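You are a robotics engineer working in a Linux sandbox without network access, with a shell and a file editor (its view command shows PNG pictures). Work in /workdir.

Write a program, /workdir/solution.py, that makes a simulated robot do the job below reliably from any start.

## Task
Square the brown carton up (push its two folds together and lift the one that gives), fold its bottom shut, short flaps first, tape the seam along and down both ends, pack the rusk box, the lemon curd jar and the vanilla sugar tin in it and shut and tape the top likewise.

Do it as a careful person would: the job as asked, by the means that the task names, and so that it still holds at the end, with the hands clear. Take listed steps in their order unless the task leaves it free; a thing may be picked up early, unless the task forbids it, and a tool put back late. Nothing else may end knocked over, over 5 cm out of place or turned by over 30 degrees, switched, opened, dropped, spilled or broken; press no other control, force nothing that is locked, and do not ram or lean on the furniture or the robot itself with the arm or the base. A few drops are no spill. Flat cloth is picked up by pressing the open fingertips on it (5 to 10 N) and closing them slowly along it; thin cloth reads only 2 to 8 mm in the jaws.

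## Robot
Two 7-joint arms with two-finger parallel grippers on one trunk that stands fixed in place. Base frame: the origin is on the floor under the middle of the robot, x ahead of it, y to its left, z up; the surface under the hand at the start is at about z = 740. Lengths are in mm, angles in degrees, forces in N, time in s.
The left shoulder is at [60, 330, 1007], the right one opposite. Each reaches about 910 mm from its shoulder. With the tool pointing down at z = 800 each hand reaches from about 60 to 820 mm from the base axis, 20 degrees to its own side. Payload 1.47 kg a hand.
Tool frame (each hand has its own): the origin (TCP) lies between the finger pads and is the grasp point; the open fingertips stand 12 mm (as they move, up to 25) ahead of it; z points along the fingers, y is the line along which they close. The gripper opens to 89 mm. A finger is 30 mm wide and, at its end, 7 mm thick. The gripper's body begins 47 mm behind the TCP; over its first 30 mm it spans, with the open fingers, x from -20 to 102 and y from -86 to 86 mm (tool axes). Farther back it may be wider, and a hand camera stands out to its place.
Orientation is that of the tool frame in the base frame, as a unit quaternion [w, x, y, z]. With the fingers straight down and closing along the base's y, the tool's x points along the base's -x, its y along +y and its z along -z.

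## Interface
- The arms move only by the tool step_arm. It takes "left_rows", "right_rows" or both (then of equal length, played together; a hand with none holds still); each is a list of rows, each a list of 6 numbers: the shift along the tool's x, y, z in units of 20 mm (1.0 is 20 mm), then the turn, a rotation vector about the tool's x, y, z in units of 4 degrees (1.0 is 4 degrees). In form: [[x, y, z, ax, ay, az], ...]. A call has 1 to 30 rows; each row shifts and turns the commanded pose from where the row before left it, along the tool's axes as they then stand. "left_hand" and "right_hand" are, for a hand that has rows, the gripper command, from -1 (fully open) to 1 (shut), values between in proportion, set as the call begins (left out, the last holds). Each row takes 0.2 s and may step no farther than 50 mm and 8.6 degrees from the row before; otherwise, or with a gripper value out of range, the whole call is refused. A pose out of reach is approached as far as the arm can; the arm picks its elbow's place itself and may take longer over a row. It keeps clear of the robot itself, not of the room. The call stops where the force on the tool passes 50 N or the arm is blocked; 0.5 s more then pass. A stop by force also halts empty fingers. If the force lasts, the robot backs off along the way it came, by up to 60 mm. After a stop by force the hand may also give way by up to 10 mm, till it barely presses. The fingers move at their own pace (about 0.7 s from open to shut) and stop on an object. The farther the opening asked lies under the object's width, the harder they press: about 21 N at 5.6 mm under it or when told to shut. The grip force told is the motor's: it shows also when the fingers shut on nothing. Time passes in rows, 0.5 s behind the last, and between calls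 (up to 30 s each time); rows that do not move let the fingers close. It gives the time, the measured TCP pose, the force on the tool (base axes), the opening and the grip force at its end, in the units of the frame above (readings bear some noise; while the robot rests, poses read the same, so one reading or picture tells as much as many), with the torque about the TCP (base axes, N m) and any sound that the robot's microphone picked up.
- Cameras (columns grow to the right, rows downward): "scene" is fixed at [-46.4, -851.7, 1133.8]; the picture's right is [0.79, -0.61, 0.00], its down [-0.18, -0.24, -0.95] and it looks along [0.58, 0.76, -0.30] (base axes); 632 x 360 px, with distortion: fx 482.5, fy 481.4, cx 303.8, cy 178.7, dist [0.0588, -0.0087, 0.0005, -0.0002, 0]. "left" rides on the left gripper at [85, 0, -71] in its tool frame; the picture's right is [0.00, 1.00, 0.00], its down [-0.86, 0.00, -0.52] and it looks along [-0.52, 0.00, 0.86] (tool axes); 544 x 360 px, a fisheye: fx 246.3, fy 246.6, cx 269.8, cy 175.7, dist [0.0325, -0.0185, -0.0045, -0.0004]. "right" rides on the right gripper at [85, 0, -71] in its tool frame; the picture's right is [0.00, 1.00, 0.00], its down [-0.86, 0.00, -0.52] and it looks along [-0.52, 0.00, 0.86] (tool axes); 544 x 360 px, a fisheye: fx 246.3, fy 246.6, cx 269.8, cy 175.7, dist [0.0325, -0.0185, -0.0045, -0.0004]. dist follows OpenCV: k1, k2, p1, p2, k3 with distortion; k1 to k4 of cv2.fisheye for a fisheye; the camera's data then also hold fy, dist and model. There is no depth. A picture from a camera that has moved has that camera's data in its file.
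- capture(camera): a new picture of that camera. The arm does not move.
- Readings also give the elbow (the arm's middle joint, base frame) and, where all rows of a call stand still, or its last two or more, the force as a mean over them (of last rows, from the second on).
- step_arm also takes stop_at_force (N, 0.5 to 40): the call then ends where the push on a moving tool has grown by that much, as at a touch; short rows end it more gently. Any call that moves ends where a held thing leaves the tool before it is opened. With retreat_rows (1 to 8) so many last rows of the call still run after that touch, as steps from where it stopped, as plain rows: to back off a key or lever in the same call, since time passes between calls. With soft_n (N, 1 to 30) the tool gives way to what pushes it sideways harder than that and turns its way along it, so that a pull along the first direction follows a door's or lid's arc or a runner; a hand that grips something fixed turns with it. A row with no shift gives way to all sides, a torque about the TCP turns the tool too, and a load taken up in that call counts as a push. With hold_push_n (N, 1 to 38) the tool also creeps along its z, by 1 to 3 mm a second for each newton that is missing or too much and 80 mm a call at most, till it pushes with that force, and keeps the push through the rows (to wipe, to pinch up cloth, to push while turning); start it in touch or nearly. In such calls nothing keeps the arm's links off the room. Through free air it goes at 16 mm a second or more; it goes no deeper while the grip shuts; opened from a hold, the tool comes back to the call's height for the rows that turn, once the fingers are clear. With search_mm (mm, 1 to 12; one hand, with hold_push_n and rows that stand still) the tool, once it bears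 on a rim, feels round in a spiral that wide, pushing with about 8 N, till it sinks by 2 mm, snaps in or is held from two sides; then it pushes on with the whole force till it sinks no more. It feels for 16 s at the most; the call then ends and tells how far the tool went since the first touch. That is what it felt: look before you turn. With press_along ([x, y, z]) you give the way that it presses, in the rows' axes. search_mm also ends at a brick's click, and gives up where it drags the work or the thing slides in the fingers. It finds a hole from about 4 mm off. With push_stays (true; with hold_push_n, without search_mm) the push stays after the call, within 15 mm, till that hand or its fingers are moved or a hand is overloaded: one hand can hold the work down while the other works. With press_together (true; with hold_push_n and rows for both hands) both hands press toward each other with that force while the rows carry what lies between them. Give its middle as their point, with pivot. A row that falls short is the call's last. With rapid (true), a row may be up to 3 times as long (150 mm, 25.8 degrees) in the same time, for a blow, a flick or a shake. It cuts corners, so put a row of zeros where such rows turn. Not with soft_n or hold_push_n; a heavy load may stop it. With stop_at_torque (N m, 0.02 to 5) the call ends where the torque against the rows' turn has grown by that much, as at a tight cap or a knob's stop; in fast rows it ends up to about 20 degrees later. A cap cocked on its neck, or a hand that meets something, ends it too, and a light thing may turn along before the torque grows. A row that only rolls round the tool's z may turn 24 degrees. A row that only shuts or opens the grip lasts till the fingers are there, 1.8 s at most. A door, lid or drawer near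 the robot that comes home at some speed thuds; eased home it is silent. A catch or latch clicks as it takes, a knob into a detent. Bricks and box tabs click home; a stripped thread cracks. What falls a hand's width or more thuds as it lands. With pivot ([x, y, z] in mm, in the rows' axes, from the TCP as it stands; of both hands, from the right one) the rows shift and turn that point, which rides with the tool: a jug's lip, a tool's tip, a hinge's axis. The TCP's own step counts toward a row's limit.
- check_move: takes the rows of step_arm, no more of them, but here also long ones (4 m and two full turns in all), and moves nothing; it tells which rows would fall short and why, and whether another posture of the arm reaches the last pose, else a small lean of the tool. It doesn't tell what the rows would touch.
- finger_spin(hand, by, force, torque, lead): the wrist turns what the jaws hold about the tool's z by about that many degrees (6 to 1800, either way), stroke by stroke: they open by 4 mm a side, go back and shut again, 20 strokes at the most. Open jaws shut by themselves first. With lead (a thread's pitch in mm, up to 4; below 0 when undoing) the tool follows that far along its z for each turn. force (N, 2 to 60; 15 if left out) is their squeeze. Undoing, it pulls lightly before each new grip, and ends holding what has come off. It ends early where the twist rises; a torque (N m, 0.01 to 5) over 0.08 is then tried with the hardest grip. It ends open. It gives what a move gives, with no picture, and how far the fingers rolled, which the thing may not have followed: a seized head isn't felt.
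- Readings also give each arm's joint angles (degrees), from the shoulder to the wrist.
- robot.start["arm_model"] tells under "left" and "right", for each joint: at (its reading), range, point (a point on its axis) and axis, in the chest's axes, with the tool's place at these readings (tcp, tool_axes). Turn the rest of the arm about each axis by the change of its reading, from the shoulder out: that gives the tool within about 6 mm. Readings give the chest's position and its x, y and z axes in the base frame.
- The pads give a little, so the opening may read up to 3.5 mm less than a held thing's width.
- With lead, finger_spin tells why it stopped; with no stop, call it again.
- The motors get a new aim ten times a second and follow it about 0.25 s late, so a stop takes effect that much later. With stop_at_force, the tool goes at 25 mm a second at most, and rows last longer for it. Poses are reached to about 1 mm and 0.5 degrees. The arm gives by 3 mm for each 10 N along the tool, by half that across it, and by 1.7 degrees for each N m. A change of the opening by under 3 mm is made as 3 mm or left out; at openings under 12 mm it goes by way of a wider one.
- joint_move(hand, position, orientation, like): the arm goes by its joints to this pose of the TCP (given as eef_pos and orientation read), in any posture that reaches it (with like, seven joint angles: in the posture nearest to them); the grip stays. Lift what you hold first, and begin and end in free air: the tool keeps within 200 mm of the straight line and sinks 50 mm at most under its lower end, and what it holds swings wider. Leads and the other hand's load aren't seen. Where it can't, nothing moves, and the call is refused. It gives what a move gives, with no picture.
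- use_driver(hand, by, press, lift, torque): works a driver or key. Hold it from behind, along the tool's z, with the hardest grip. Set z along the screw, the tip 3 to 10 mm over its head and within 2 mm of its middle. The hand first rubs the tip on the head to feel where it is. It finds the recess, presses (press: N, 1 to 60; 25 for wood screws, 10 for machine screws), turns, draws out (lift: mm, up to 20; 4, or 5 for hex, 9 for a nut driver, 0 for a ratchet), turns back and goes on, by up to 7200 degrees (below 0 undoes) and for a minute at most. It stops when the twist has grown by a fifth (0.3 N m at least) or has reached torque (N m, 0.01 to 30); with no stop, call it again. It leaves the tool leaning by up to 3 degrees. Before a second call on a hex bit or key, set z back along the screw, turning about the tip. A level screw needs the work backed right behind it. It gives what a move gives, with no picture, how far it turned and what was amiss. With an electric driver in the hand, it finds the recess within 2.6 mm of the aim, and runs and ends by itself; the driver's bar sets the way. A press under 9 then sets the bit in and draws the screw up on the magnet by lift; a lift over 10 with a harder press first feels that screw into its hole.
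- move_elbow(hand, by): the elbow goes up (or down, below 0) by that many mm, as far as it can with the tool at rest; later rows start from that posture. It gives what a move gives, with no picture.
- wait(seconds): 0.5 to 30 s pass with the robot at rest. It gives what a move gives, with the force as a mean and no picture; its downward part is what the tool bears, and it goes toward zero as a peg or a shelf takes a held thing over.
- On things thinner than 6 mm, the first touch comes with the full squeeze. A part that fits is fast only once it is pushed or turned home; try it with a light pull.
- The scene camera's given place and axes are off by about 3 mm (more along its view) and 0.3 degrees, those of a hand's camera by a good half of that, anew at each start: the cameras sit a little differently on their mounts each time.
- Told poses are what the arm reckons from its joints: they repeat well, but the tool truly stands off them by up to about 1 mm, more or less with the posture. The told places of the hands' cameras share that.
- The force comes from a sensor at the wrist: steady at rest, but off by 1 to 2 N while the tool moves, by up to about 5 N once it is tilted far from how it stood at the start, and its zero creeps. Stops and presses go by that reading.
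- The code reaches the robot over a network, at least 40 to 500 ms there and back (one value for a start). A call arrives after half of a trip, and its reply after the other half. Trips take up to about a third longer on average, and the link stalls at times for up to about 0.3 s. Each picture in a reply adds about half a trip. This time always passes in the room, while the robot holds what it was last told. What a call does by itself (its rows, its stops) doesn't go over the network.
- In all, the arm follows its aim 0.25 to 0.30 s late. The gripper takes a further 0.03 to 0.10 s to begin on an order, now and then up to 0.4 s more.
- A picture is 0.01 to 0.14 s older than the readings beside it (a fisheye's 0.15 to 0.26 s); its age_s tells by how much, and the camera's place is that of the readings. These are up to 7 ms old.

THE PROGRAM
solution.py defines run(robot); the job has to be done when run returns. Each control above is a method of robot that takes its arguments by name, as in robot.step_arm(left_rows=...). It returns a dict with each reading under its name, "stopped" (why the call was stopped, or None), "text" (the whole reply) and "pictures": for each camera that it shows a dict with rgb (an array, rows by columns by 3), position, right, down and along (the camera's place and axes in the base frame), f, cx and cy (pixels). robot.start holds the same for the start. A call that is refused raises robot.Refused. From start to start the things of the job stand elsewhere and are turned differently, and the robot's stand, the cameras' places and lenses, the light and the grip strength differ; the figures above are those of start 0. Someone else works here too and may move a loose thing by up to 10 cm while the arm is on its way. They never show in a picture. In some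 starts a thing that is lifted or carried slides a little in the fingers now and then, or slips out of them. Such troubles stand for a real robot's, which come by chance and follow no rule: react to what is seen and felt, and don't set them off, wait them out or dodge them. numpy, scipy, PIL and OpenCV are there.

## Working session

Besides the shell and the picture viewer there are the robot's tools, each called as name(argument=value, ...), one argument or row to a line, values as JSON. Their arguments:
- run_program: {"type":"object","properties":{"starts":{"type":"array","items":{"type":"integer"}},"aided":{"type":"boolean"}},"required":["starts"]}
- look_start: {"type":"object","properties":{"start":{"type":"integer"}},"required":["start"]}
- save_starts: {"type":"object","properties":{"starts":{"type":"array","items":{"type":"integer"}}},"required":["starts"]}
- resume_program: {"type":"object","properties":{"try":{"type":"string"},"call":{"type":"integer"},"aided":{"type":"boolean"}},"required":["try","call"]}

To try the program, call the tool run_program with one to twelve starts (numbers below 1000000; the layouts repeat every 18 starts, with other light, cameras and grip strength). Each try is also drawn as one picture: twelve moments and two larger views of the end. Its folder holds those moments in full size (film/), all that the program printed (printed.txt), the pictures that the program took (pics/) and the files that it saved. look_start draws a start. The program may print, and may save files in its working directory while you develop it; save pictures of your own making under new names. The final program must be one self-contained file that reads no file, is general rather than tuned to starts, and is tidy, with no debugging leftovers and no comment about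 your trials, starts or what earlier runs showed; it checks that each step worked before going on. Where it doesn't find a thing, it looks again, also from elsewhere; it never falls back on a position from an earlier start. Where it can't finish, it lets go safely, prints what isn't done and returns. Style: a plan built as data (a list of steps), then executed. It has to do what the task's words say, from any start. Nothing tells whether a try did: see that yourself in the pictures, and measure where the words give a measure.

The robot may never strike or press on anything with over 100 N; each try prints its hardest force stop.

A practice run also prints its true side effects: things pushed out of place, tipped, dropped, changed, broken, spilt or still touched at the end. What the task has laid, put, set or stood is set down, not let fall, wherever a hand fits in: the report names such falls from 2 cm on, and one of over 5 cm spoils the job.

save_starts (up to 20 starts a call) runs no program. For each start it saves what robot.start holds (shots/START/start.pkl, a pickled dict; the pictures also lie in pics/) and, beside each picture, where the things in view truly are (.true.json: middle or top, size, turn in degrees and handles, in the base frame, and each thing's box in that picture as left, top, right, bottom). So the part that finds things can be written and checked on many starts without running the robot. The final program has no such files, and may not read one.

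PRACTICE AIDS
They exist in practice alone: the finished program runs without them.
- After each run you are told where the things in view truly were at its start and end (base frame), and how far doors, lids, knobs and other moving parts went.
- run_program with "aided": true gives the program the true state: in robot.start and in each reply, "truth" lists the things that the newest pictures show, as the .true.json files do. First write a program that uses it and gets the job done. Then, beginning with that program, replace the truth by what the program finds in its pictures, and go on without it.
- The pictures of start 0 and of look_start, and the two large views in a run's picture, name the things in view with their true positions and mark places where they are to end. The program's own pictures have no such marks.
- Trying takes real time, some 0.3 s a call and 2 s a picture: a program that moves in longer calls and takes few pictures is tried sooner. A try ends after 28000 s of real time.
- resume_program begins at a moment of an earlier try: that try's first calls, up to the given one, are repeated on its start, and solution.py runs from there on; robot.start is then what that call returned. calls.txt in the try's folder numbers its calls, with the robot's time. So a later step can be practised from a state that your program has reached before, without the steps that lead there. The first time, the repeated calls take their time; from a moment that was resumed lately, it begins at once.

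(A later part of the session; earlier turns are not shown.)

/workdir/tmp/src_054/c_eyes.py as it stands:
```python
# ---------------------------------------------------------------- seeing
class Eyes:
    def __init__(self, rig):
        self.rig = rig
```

```bash
cd /workdir && cat src/c_eyes.py
```

```text
# ---------------------------------------------------------------- outlines

# colours as log(red / green) and log(green / blue) against white, and how far they may stray
BROWN, RED, GOLD = (0.25, 0.40, 0.36), (0.78, 0.12, 0.32), (0.17, 0.72, 0.30)
BLUE, WHITE, ORANGE = (-0.45, -0.32, 0.38), (0.01, 0.05, 0.14), (0.52, 0.40, 0.22)
AMBER = (0.34, 0.58, 0.5)
HUE, WOOD_HUE = np.float32([1, -0.6]), 0.06
LIDS = {'lemon curd jar': (25., GOLD), 'vanilla sugar tin': (28., BLUE)}
SAMPLES = (np.arange(3) + 0.5) / 3


def line(a, b, outward, colour, piece=36.):
    """An edge in short pieces of three points, each with the way out of the thing and the colour within."""
    count = max(1, round(np.linalg.norm(np.subtract(b, a)) / piece))
    share = (np.arange(count)[:, None] + SAMPLES)[..., None] / count
    points = a + share * np.subtract(b, a)
    return np.concatenate([points, np.broadcast_to([*outward, *colour], (count, 3, 6))], axis=-1)


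def arc(middle, radius, colour, first=0., last=360., count=12):
    angles = first + (last - first) * (np.arange(count)[:, None] + SAMPLES) / count
    outward = np.stack([cos(angles), sin(angles), 0 * angles], axis=-1)
    return np.concatenate([middle + radius * outward, outward, np.broadcast_to(colour, outward.shape)], axis=-1)


def rectangle(left, right, near, far, z, colour, piece=36., skew=0.):
    def corner(u, v):
        return u + v * sin(skew), v, z
    return [line(corner(left, v), corner(right, v), side * Y, colour, piece) for v, side in ((near, -1), (far, 1))] + [
        line(corner(u, near), corner(u, far), side * X, colour, piece) for u, side in ((left, -1), (right, 1))]


def flat_outline(angle=2.):
    """The carton lying on its front wall, its side walls raised by the angle."""
    left, z = -HALF_U + 2 * HALF_V * cos(angle), 3 + 2 * HALF_V * sin(angle)
    right = left + 2 * HALF_U
    edges = [line((u, -ON_FLAPS, h), (u, ON_FLAPS, h), side * X, BROWN, 42) for u, h, side in ((-HALF_U, 5, -1), (right + 2, z - 2, 1))]
    for side in (-1, 1):
        v = side * ON_FLAPS
        edges += [line((-HALF_U, v, 5), (left, v, z), side * Y, BROWN, 48), line((left, v, z), (right, v, z), side * Y, BROWN, 44)]
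        edges += [line((left - 3 * way, side * 55, z), (left - 3 * way, v, z), way * X, BROWN, 24) for way in (-1, 1)]
    return edges


def lying_outline(far):
    return rectangle(-HALF_U - 1, HALF_U + 1, -ON_FLAPS, far - 1, FACE, BROWN)


def shut_outline(skew=0.):
    return rectangle(-HALF_U, HALF_U, -FACE + 1.5, FACE - 1.5, ON_BOTTOM, BROWN, 26, skew)


def open_outline(skew=0., left=0., right=0., long=0., uneven=0.):
    """The upper flaps of an upright carton, folded in by the given angles."""
    def on_short(side, radius, v):
        angle = left if side < 0 else right
        return (side * (HALF_U - radius * sin(angle) + CARD * cos(angle)) + v * sin(skew), v,
                SHORT_HINGE + radius * cos(angle) + CARD * sin(angle))

    def on_long(side, radius, u):
        angle = long + side * uneven
        return (u + side * HALF_V * sin(skew), side * (HALF_V - radius * sin(angle) + CARD * max(0, cos(2 * angle))),
                LONG_HINGE + radius * cos(angle))
    shorts_in, edges = max(left, right) > 30, []
    for side in (-1, 1):
        inward = -side if long > 25 else side
        edges.append(line(on_long(side, FLAP, -HALF_U), on_long(side, FLAP, HALF_U), inward * Y, BROWN))
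        if abs(long) > 25:
            edges.append(line(on_long(side, 0, -HALF_U), on_long(side, 0, HALF_U), -inward * Y, BROWN))
        if abs(long) > 25 or shorts_in:
            edges += [line(on_long(side, 0, u * HALF_U), on_long(side, FLAP, u * HALF_U), u * X, BROWN) for u in (-1, 1)]
        if long > 25:
            continue
        edges.append(line(on_short(side, FLAP, -HALF_V), on_short(side, FLAP, HALF_V), (-side if shorts_in else side) * X, BROWN, 30))
        if shorts_in:
            edges.append(line(*[(side * END + v * sin(skew), v, SHORT_HINGE) for v in (-HALF_V, HALF_V)], side * X, BROWN))
            edges += [line(on_short(side, 0, v * 74), on_short(side, FLAP, v * 74), v * Y, BROWN) for v in (-1, 1)]
    return edges


def tape_outline(end, aside=0.):
    """The edges of the tape down one end wall (end is -1 or 1) or along the seam (0)."""
    ends = ((end * END, ON_BOTTOM - 12), (end * END, ON_BOTTOM - 48)) if end else ((-HALF_U, ON_BOTTOM), (HALF_U, ON_BOTTOM))
    return [line(*[(u, aside + side * TAPE_WIDTH / 2, z) for u, z in ends], side * Y, AMBER, 18) for side in (-1, 1)]


def gun_outline(side=1, rise=0., pitch=0.):
    """The red hub and handle of the tape gun, with its open side up (1) or down (-1)."""
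    hub = arc(HUB * [1, side, 1] + 26 * Z, 37, RED, *((0, 360, 12) if side > 0 else (-165, -15, 6)))
    middle = side * HANDLE[1]
    pieces = np.concatenate([hub] + rectangle(-295, -165, middle - HANDLE_WIDTH / 2, middle + HANDLE_WIDTH / 2, 14, RED, 22))
    pieces[..., :3] = at(shift(HANDLE + rise * Z) @ turn(Y, pitch) @ shift(-HANDLE), pieces[..., :3])
    return [pieces]


def good_outline(name):
    length, width, height = GOODS[name]
    if name in LIDS:
        return [arc(height * Z, *LIDS[name])]
    return (rectangle(-length / 2, length / 2, -width / 2, width / 2, height, ORANGE, 26)
            + rectangle(-46, 46, -18.5, 18.5, height, WHITE, 20))


# A thing to look for: its outline, the outline's own figures (first value and range), the point to look at,
# how far it may be turned from where it is expected, and the share of the outline that has to show.
Sought = collections.namedtuple('Sought', 'name outline figures middle swing least')
Fit = collections.namedtuple('Fit', 'name pose figures score')

SKEW, UNEVEN, RIM = {'skew': (0, 5)}, {'uneven': (0, 5)}, (0, 0, ON_FLAPS - 10)
CARTON = {sought.name: sought for sought in (
    Sought('flat', flat_outline, {}, (75, 0, 90), 40, 0.36),
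    Sought('half open', flat_outline, {'angle': (38, 32)}, (75, 0, 110), 24, 0.42),
    Sought('squared', functools.partial(lying_outline, ON_FLAPS), {}, (0, 0, FACE + 40), 24, 0.42),
    Sought('on its side', functools.partial(lying_outline, ON_BOTTOM), {}, (0, -35, FACE), 24, 0.42),
    Sought('open', open_outline, {'skew': (0, 10), 'long': (0, 14)}, RIM, 24, 0.42),
    Sought('spread', open_outline, {**SKEW, 'long': (-52, 14), **UNEVEN}, (0, 0, ON_FLAPS), 24, 0.4),
    Sought('shorts in', open_outline, {'left': (72, 24), 'right': (72, 24), **SKEW, 'long': (0, 10), **UNEVEN}, RIM, 24, 0.45),
    Sought('ajar', open_outline, {'long': (54, 16), **UNEVEN, **SKEW}, RIM, 24, 0.42),
    Sought('held shut', shut_outline, SKEW, (70, 10, ON_BOTTOM), 8, 0.33),
    Sought('shut', shut_outline, SKEW, (0, 0, ON_BOTTOM), 24, 0.42))}
GUN = {side: Sought(name, functools.partial(gun_outline, side), {}, (-190, side * HANDLE[1], 14), 180, 0.6)
       for side, name in ((1, 'tape gun'), (-1, 'upturned tape gun'))}
WARES = {name: Sought(name, functools.partial(good_outline, name), {}, (0, 0, size[2]),
                      0 if name in LIDS else 90, 0.55) for name, size in GOODS.items()}
TAPE = {end: Sought('tape', functools.partial(tape_outline, end), {'aside': (0, 18)}, (0, 0, 0), 0, 0.35) for end in (-1, 0, 1)}


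# ---------------------------------------------------------------- seeing

class View:
    """A picture of a hand's camera, in which outlines are sought."""

    def __init__(self, picture, opening):
        self.picture = picture
        self.axes = np.column_stack([picture[axis] for axis in ('right', 'down', 'along')]).astype(np.float32)
        rgb = picture['rgb'].astype(np.float32)
        white = np.log(np.median(rgb[-22:-4, 170:-170], axis=(0, 1)) + 2)
        rows, columns = np.indices(rgb.shape[:2]) - np.array([picture['cy'], picture['cx']])[:, None, None]
        beside = np.clip(1.2 * (abs(columns) - opening - 26), 0, 90)
        free = (rows < np.where(abs(columns) < opening - 10, 135, 20 + beside)) & (np.hypot(rows, columns) < 262)
        self.layers = {}
        for blur in (1, 1.5, 2.5):
            r, g, b = np.moveaxis(np.log(cv2.GaussianBlur(rgb, (0, 0), blur) + 2) - white, -1, 0)
            self.layers[blur] = np.dstack([(r + g + b) / 3, r - g, g - b, free]).astype(np.float32)

    def sample(self, points, blur):
        """Brightness, two colour ratios and a share of being in view, at each of the points."""
        x, y, z = np.moveaxis((points - self.picture['position']).astype(np.float32) @ self.axes, -1, 0)
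        aside = np.hypot(x, y) + 1e-6
        angle = np.minimum(np.arctan2(aside, z), 1.4)
        scale = angle * np.polyval(np.float32([*self.picture['dist'][3::-1], 1]), angle * angle) / aside
        columns = np.float32(self.picture['cx'] + self.picture['f'] * x * scale).reshape(len(points), -1)
        rows = np.float32(self.picture['cy'] + self.picture['fy'] * y * scale).reshape(len(points), -1)
        return cv2.remap(self.layers[blur], columns, rows, cv2.INTER_LINEAR).reshape(*x.shape, 4)

    def support(self, pieces, base, places, span, blur):
        """For each place (x, y, yaw in the frame base) and each piece, how well the picture shows that edge."""
        c, s = cos(places[:, 2]), sin(places[:, 2])
        turns = base[:3, :3] @ np.moveaxis([[c, -s, 0 * c], [s, c, 0 * c], [0 * c, 0 * c, 1 + 0 * c]], -1, 0)
        origins = at(base, places * [1, 1, 0])
        sides = np.stack([pieces[..., :3] + way * span * pieces[..., 3:6] for way in (-1, 1)])
        points = sides.reshape(-1, 3) @ np.swapaxes(turns, 1, 2) + origins[:, None]
        seen = self.sample(points, blur).reshape(len(places), 2, -1, 3, 4).mean(3)
        inside, outside, colour = seen[:, 0], seen[:, 1], pieces[:, 0, 6:]
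        step = outside - inside
        hue = (step[..., 1:3] @ HUE) * np.sign(WOOD_HUE - colour[:, :2] @ HUE)
        contrast = (step[..., 0] / 0.35) ** 2 + (step[..., 2] / 0.15) ** 2 + (np.maximum(hue, 0) / 0.03) ** 2
        stray = np.linalg.norm(inside[..., 1:3] - colour[:, :2], axis=-1) / colour[:, 2]
        doubt = stray ** 4 + (np.minimum(hue, 0) / 0.035) ** 2
        return contrast / (contrast + 1) / (1 + doubt) * (np.minimum(inside[..., 3], outside[..., 3]) > 0.99)

    def find(self, sought, guess, reach, swing):
        """The best fit of the thing within reach mm and swing degrees of the guess, which has the benefit of the doubt."""
        middle = np.array([*sought.middle[:2], 0])
        base = guess @ shift(middle)

        def outline(figures):
            return np.concatenate(sought.outline(**figures)) - [*middle, 0, 0, 0, 0, 0, 0]

        figures = {name: first for name, (first, _) in sought.figures.items()}
        pieces = outline(figures)
        notch = 450 / np.linalg.norm(pieces[..., :2], axis=-1).max()
        shifts, turns = (step * np.arange(-int(far / step), int(far / step) + 1) for far, step in ((reach, 6.), (swing, notch)))
        places = np.stack(np.meshgrid(shifts, shifts, turns, indexing='ij'), axis=-1)
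        scores, likely, colour = np.zeros(places.shape[:3]), np.ones(places.shape[:2], bool), pieces[-1, 0, 6:]
        if reach and tuple(colour) != BROWN:
            seen = self.sample(at(base, places[:, :, 0] * [1, 1, 0] + sought.middle[2] * Z), 2.5)
            likely = np.linalg.norm(seen[..., 1:3] - colour[:2], axis=-1) < 1.3 * colour[2]
        for row in np.flatnonzero(likely.any(1)):
            tried = places[row, likely[row]].reshape(-1, 3)
            scores[row, likely[row]] = self.support(pieces, base, tried, 5, 2.5).mean(1).reshape(-1, len(turns))
        peaks = (scores == ndimage.maximum_filter(scores, 3)) & (scores > 0)
        seeds = [np.zeros(3), *places[peaks][np.argsort(-scores[peaks])[:5]]]
        moves = np.array(list(itertools.product((0, -1, 1), repeat=3))) * [2.5, 2.5, notch / 3 * (swing > 0)] * (reach > 0)
        fits = [self.refine(outline, sought.figures, base, seed, moves) for seed in seeds]
        place, figures, score = max(fits, key=lambda fit: fit[2] + 0.04 * (np.hypot(*fit[0][:2]) < 25))
        return Fit(sought.name, base @ frame(*place[:2], 0, place[2]) @ shift(-middle), figures, score)

    def refine(self, outline, ranges, base, place, moves):
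        figures = {name: first for name, (first, _) in ranges.items()}
        for share, span, blur in ((1, 4, 2.5), (0.5, 3, 1.5), (0.25, 2, 1), (0.1, 2, 1)):
            for name, (_, spread) in ranges.items():
                options = [{**figures, name: figures[name] + share ** 1.5 * spread * step} for step in np.linspace(-1, 1, 11)]
                figures = max(options, key=lambda option: self.support(outline(option), base, place[None], span, blur).mean())
            pieces = outline(figures)
            for _ in range(4):
                place = place + share * moves[self.support(pieces, base, place + share * moves, span, blur).mean(1).argmax()]
        return place, figures, float(self.support(pieces, base, place[None], 3, 1.5).mean())


class Eyes:
    """Takes the hands' cameras to where things can be seen from above."""

    STATIONS = {'left': [(440, 130), (430, 380), (600, 100)], 'right': [(450, -330), (450, -600), (680, -420)]}

    def __init__(self, rig):
        self.rig = rig
        self.last = None

    @staticmethod
    def above(point, heading=0., height=300.):
        return touching(downward(np.zeros(3), heading, 14, heading + 180), CAMERA, point + height * Z)

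    def over(self, station):
        return self.above(np.array([*station, TABLE]), 0, 430)

    def look(self, hand, tool=None):
        if tool is not None:
            tool = in_reach(hand, tool, 690)
            if max(gap(tool, self.rig.aim[hand])) > 6:
                self.rig.travel(max(tool[2, 3], 1030), **{hand: tool})
        self.last = View(self.rig.picture(hand), self.rig.width(hand))
        return self.last

    @staticmethod
    def best(view, options, guess, reach):
        """The option that shows best, and by how much it does what it has to."""
        for most in (24, 180):
            fits = [(view.find(sought, guess, reach, min(most, sought.swing)), sought) for sought in options]
            fit, sought = max(fits, key=lambda pair: pair[0].score / pair[1].least)
            if fit.score >= sought.least or sought.swing <= most:
                break
        return fit, sought, fit.score / sought.least

    def follow(self, hand, options, guess, heading=0.):
        """Looks down on where a thing is expected, goes after it if it lies elsewhere, and looks again if in doubt."""
        sought, offsets = options[0], [(0, 0, 300), (25, 40, 340), (-25, -40, 380)]
        for _ in range(5):
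            x, y, height = offsets[0]
            point = at(guess, sought.middle) + [x, y, 0]
            fit, found, sureness = self.best(self.look(hand, self.above(point, heading, height)), options, guess, 130)
            near = np.linalg.norm((at(fit.pose, found.middle) - point)[:2]) < 40 + np.hypot(x, y)
            if near and sureness >= 1:
                return fit
            if sureness >= 0.7 and not near:
                guess, sought = fit.pose, found
            elif not (offsets := offsets[1:]):
                break
        return None

    def search(self, hands, options, level, yaw):
        """Looks over the table for a thing that lies at that level."""
        for hand in hands:
            for station in self.STATIONS[hand]:
                guess = frame(*station, level, yaw) @ shift(*-np.array(options[0].middle[:2]), 0)
                fit, _, sureness = self.best(self.look(hand, self.over(station)), options, guess, 290)
                if 0.6 <= sureness < 1:
                    fit = self.follow(hand, options, fit.pose)
                if sureness >= 0.6 and fit:
                    return fit
        return None
```

```bash
cd /workdir && sed -n 1,300p src/d_job.py
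```

```text
# ---------------------------------------------------------------- the job

WORK_YAW = -97.
SHUT_TIP = np.array([[a * x, b * y, z] for x, y, z in ((15, 6, 24.6), (8, 12.5, 17))
                     for a in (1, -1) for b in (1, -1)])
CARRY_GRIP = pose(HANDLE, [sin(47), 0, -cos(47)], X)
DRAG_GRIP = pose(HANDLE, -Z, X)
SET_ROWS = 10
WALL_PUSH, SEAM_PUSH = 7., 10.
ASIDE = turn(Y, -28)

# how far the carton reaches from its frame: near, far, low and high
EXTENT = {'squared': (-ON_FLAPS, ON_FLAPS, -FACE, FACE), 'on its side': (-ON_FLAPS, ON_BOTTOM, -FACE, FACE),
          'shut': (-FACE, FACE, -ON_FLAPS, ON_BOTTOM)}

# where each good stands in the carton: u, v, the height of the floor, the tool's heading and its lean to that side
PLACES = {'rusk box': (0, 4, -LONG_HINGE, 90, -13), 'lemon curd jar': (71, -11, -SHORT_HINGE, 147, 17),
          'vanilla sugar tin': (-71, -11, -SHORT_HINGE, 33, 17)}


def on_flap(tool, hinge, outward, angle, radius, off=0., inside=False):
    """The shut fingertips, turned like tool, on a flap that is folded in by angle; in the carton's frame."""
    along = Z * cos(angle) - outward * sin(angle)
    normal = (outward * cos(angle) + Z * sin(angle)) * (-1 if inside else 1)
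    tip = np.array([0, 0, tip_length(0)])
    depth = -(((SHUT_TIP - tip) @ tool[:3, :3].T) @ normal).min()
    return touching(tool, tip, hinge + radius * along + normal * (depth + off + (0 if inside else CARD)))


class Job:
    def __init__(self, robot):
        self.rig = Rig(robot)
        self.eyes = Eyes(self.rig)
        self.flat = self.box = self.spot = self.hold = None
        self.gun = self.gun_home = self.in_hand = None
        self.opened, self.parked, self.folded = 0, False, False
        self.goods, self.packed, self.moved = {}, set(), set()

    # ---- looking round

    def survey(self):
        eyes = self.eyes
        self.rig.travel(1030, **{hand: eyes.over(eyes.STATIONS[hand][0]) for hand in HANDS})
        for name in GOODS:
            self.goods[name] = found(eyes.search(['left'], [WARES[name]], BOARD, 0), name).pose
        self.withdraw('left')
        self.flat = found(eyes.search(['right'], [CARTON['flat']], TABLE, -92), 'flat carton').pose
        self.gun = found(eyes.search(['right'], [GUN[1]], GUN_LEVEL, 0), 'tape gun').pose
        x = float(np.clip(self.flat[0, 3] - 80, 425, 440))
        self.spot = np.array([x, self.clear_of_goods(x, WORK_YAW, END + 125, -170.)])

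    def clear_of_goods(self, x, yaw, distance, most):
        """The y, at most the given one, of a carton's middle that has all goods that far off its left."""
        u = toward(yaw)
        return min([most] + [(T[:2, 3] @ u[:2] + distance - x * u[0]) / u[1] for T in self.goods.values()])

    def withdraw(self, *hands):
        goals = {hand: downward([400, -500 * SIDE[hand], 1030], 0) for hand in hands}
        if any(max(gap(goal, self.rig.aim[hand])) > 10 for hand, goal in goals.items()):
            self.rig.travel(1030, **goals)

    def see_carton(self, guess, *states):
        fit = self.eyes.follow('right', [CARTON[state] for state in states], guess, yaw_of(guess) + 90)
        require(fit, f'the carton is not seen {" or ".join(states)}')
        return fit

    def find_box(self, *states):
        rig = self.rig
        left = rig.aim['left']
        beside = at(inv(self.box), left[:3, 3])[0] + 260
        if beside > 0 and 'held shut' not in states:
            rig.move(left=shift(-beside * self.box[:3, 0] + max(0, 920 - left[2, 3]) * Z) @ left)
        fit = self.see_carton(self.box, *states)
        self.box = fit.pose
        return fit

    def feel(self, hand, place, direction, offset, wanted, free, give=0.6):
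        """The offset along direction, a way in the carton's frame, at which the hand at place bears with that force.

        Hand and carton are expected to yield by give mm for each newton."""
        direction = self.box[:3, :3] @ direction
        for _ in range(12):
            self.rig.move(**{hand: shift(offset * direction) @ place}, speed=3, rest=2)
            felt = -(self.rig.force(hand) - free) @ direction
            if abs(felt - wanted) < 0.15 * wanted:
                return offset
            offset += float(np.clip(wanted - felt, -4, 4)) * give
        raise Trouble(f'the {hand} hand does not find the carton')

    # ---- the tape gun

    def find_gun(self):
        options = [GUN[1], GUN[-1]]
        heading = float(np.clip(wrap(yaw_of(self.gun), 180), -30, 30))
        fit = self.eyes.follow('right', options, self.gun, heading) or self.eyes.search(['right'], options, GUN_LEVEL, 0)
        self.gun = found(fit, 'tape gun').pose
        return fit

    def drag_gun(self, *way):
        rig = self.rig
        grip = self.gun @ DRAG_GRIP
        rig.travel(900, right=raised(grip, 60), grips={'right': 50})
        seen = self.eyes.look('right').find(GUN[1], self.gun, 12, 5)
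        require(gap(seen.pose @ DRAG_GRIP, grip)[0] < 9 and seen.score > 0.35, 'the tape gun is no longer where it was')
        rig.move(right=grip, speed=15)
        rig.take('right', HANDLE_WIDTH, 0, 'handle of the tape gun')
        rig.move(right=[raised(T @ DRAG_GRIP, 1) for T in way], speed=15, swing=3)
        self.gun = way[-1]
        rig.release('right', 45)
        rig.move(right=raised(rig.aim['right'], 60))

    def parking(self):
        return frame(735, at(self.gun_home, HUB)[1] - 25, GUN_LEVEL, 5) @ shift(-HUB)

    def park_gun(self):
        if self.parked:
            return
        require(self.find_gun().name == GUN[1].name, 'the tape gun lies upturned')
        if self.box is None:
            self.gun_home = self.gun
        self.drag_gun(shift(10, -20, 0) @ self.gun, self.parking())
        self.parked = True

    def return_gun(self):
        self.find_gun()
        room = at(inv(self.box) @ self.gun_home, HUB)[0] - END - 70
        home = shift(0, np.clip(room, -35, 0), 0) @ self.gun_home
        self.drag_gun(shift(60, -20, 0) @ home, home)

    def pick_gun(self):
        rig = self.rig
        self.parked = False
        require(self.find_gun().name == GUN[1].name and gap(self.gun, self.parking())[0] < 40, 'the tape gun is not at hand')
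        grip = self.gun @ CARRY_GRIP
        rig.travel(880, right=raised(grip, 14), grips={'right': 44})
        require(rig.move(right=raised(grip, -9), speed=2, stop_at_force=4), 'the hand does not meet the tape gun')
        rig.take('right', HANDLE_WIDTH, 0, 'handle of the tape gun')
        self.in_hand = inv(self.gun) @ rig.tool('right')
        self.check_grip()
        rig.move(right=raised(self.gun, 35) @ self.in_hand, speed=8)

    def check_grip(self):
        self.eyes.look('right')

    def put_gun_down(self):
        rig = self.rig
        self.gun = self.parking()
        rig.move(right=self.gun_swing()[::-1] + [raised(self.gun, 35) @ self.in_hand], speed=22, swing=5)
        self.check_grip()
        rig.move(right=raised(self.gun, -10) @ self.in_hand, speed=4, stop_at_force=5)
        rig.release('right', 44)
        rig.move(right=raised(rig.aim['right'], 70))
        self.in_hand, self.parked = None, True

    def gun_swing(self):
        """The way of the hand from above the lying gun to beside the carton, its wrist going straight."""
        first, last = raised(self.gun, 130) @ self.in_hand, self.roller(200, 40, 10, 20)
        return [between(first @ shift(WRIST), last @ shift(WRIST), s) @ shift(-WRIST) for s in np.linspace(0, 1, 7)]

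    # ---- squaring up

    def slide_flat(self):
        rig = self.rig
        goal = frame(450, self.clear_of_goods(450, -90, HALF_U + 150, min(-130., self.flat[1, 3] - 15)), TABLE, -90)

        def hands(carton, height):
            return {hand: carton @ touching(downward(np.zeros(3), 90, lean, 180), [0, 0, tip_length(0)], [u, 0, height])
                    for hand, u, lean in (('left', -60, 20), ('right', 205, 0))}
        for _ in range(3):
            fit = self.see_carton(self.flat, 'flat', *['half open'] * (self.opened > 0))
            self.flat, self.opened = fit.pose, fit.figures.get('angle', 0)
            way, angle = gap(self.flat, goal)
            if self.opened > 10 or way < 18 and angle < 6:
                return
            rig.travel(880, **hands(self.flat, 30), grips={'left': 0, 'right': 0})
            rig.move(**hands(self.flat, 2), speed=6, rest=1)
            aside = shift(0, -25, 0)
            stations = [hands(T, 2) for T in (aside @ self.flat, aside @ goal, goal)]
            rig.move(**{hand: [s[hand] for s in stations] for hand in HANDS}, speed=10, swing=2)
            rig.move(**hands(goal, 60), speed=15)
            rig.move(left=shift(0, 130, 100) @ rig.aim['left'])
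            self.flat = goal
        raise Trouble('the flat carton does not slide to where there is room')

    def square_up(self):
        rig, C = self.rig, self.flat
        tip = tip_length(60)

        def stop(u, lean, z=None):
            z = 30 * sin(lean) - 0.7 + 0.2 * (lean - 4) if z is None else z
            return C @ shift(u, 0, z) @ turn(Y, -lean) @ pose([-15, 0, tip], -Z, -X)

        def prop(angle, push=1.5):
            return stop(-HALF_U + 40 * cos(angle) - CARD * sin(angle) + push, max(10, angle - 63),
                        CARD + 40 * sin(angle) + CARD * cos(angle))

        def lifter(u, z, overhang):
            return C @ shift(u, 0, z) @ turn(Y, -overhang) @ pose([15, 0, tip - 10], -Z, -X)

        def presser(angle, lean, inward=0., down=0.):
            u, z = HALF_U + 1.5 + 2 * HALF_V * cos(angle), CARD + 2.5 + 2 * HALF_V * sin(angle)
            return C @ shift(u - inward, 0, z - down) @ turn(Y, lean) @ pose([0, 0, tip], -Z, -X)

        def fold(angle):
            return HALF_U + 2 * HALF_V * cos(angle) + CARD * sin(angle), CARD + 2 + 2 * HALF_V * sin(angle)

        def backing(angle, push=0.):
            return stop(-HALF_U + push - CARD * sin(angle), np.interp(angle, [55, 76], [4, 14]))

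        def opening(angle):
            share = np.interp(angle, [9, 16, 32], [1, 0.55, 0.1])
            u, z = fold(angle)
            return backing(angle, 25 * share), lifter(u - 16 * share, z, np.interp(angle, [10, 40], [12, 0]))

        def overfolding(angle):
            push = np.interp(angle, [32, 60, 68, 77, 90, 100, 130], [4, 2, 2.5, 6, 8, 7, 3])
            way = np.interp(angle, [60, 77], [angle / 2, 90])
            return presser(angle, np.interp(angle, [30, 62, 82, 100], [60, 50, 15, 0]), push * cos(way), push * sin(way))

        def both(pairs, **how):
            rig.move([pair[0] for pair in pairs], [pair[1] for pair in pairs], **how)

        def push_open():
            rig.travel(860, raised(stop(-118, 4), 3), lifter(268, 11, 12), grips={'left': 60, 'right': 60}, speed=30)
            rig.move(left=stop(-116, 4), speed=2)
            both([opening(2)], speed=2.5, rest=1)
            require(rig.force('right')[1] < -10, 'the folds of the carton are not between the hands')
            both([opening(a) for a in steps(2, 16, 1.8)], speed=2.5)
            both([opening(a) for a in steps(16, 34, 3.6)], speed=10, rest=2)
            if np.linalg.norm(rig.force('right')) > 9:
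                both([opening(a) for a in steps(34, 2, 4)] + [(stop(-118, 4), lifter(268, 11, 12))], speed=8)
                raise Trouble('the carton did not open')
            self.opened = 33
            both([opening(a) for a in steps(34, 76, 6)], speed=10, rest=SET_ROWS)
            both([(backing(a, 1), lifter(*fold(a), 0)) for a in steps(76, 14, 5)], speed=10)
            both([(backing(14, -2), lifter(285, 50, 0)), (backing(14, -2), lifter(280, 130, 0))], speed=20)

        if self.opened > 10:
            rig.travel(950, backing(14, -8), presser(self.opened + 12, 20), grips={'left': 60, 'right': 60}, speed=30)
        else:
            push_open()
        above = self.opened + 12
        both([(backing(14), presser(above, 20))], speed=20)
        rig.move(right=[presser(a, np.interp(a, [14, 45], [35, 20])) for a in steps(above, 14, 5)], speed=12)
        both([(backing(14, 2.5), overfolding(14))], speed=6, swing=5)
        both([(backing(a, 2.5), overfolding(a)) for a in steps(14, 77, 4)]
             + [(prop(a), overfolding(a)) for a in steps(77, 92, 3)], speed=8, rest=2)
        require(rig.force('right')[2] > 5, 'the fingers lost the fold of the carton')
        rig.move(left=[prop(92, -8), raised(prop(92, -25), 50), raised(prop(92, -140), 170)], speed=25)
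        rig.move(right=[overfolding(a) for a in steps(92, 132, 4)], speed=9)
        for peak in range(136, 152, 3):
            rig.move(right=overfolding(peak), speed=4, rest=2)
            if rig.force('right')[2] > 9:
                break
        require(rig.force('right')[2] > 3, 'the fingers lost the fold of the carton')
        rig.move(right=[overfolding(a) for a in (*[peak] * SET_ROWS, *steps(peak, 92, 4))], speed=9)
        rig.move(right=raised(rig.aim['right'], 20), speed=3)
        self.box = C @ shift(-10, 0, FACE)
        self.find_box('squared')

    # ---- turning the carton over

    def carry(self, end, corners, contact, stance):
        """Takes the carton between both hands, by its end walls, and sets it down with its frame at end."""
        rig, start = self.rig, self.box

        def hands(carton, off):
            poses = {}
            for hand, side in SIDE.items():
                slope, wrist = stance[hand]
                T = pose(np.zeros(3), [-side * cos(slope), 0, -sin(slope)], -Z)
                T = touching(T, [-15, 0, tip_length(45)], [side * (END + off), 0, 0])
                poses[hand] = carton @ shift(0, *contact) @ turn(X, wrist) @ T
            return poses

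        def squeeze(carton):
            return (rig.force('right') - rig.force('left')) @ carton[:3, 0] / 2

        def lifted(s):
            T = between(start, end, s)
            return raised(T, TABLE + 10 - at(T, corners)[:, 2].min())

        rig.travel(start[2, 3] + corners[:, 2].max() + 60, **hands(start, 32), grips={'left': 45, 'right': 45})
        rig.move(**hands(start, 18), speed=12, rest=2)
        free, off = squeeze(start), -4.
        for _ in range(5):
            rig.move(**hands(start, off), speed=3, rest=2)
            missing = 8 - (squeeze(start) - free)
            if abs(missing) < 1.2:
                break
            off -= float(np.clip(missing * 0.7, -3, 3))
        require(abs(missing) < 3, 'the carton is not between the hands')
        path = [hands(lifted(s), off) for s in np.linspace(0, 1, 16)]
        rig.move(**{hand: [p[hand] for p in path] for hand in HANDS}, speed=16, swing=6, rest=2)
        rig.move(**hands(raised(end, -0.5), off), speed=4, rest=1)
        rig.move(**{hand: [T, raised(T, 60)] for hand, T in hands(end, 22).items()}, speed=15)

    def roll(self, state, result, height, offset, contact, left, right):
        """Rolls the carton a quarter turn away from the robot; its middle ends that high and that far off its spot."""
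        self.find_box(state)
```

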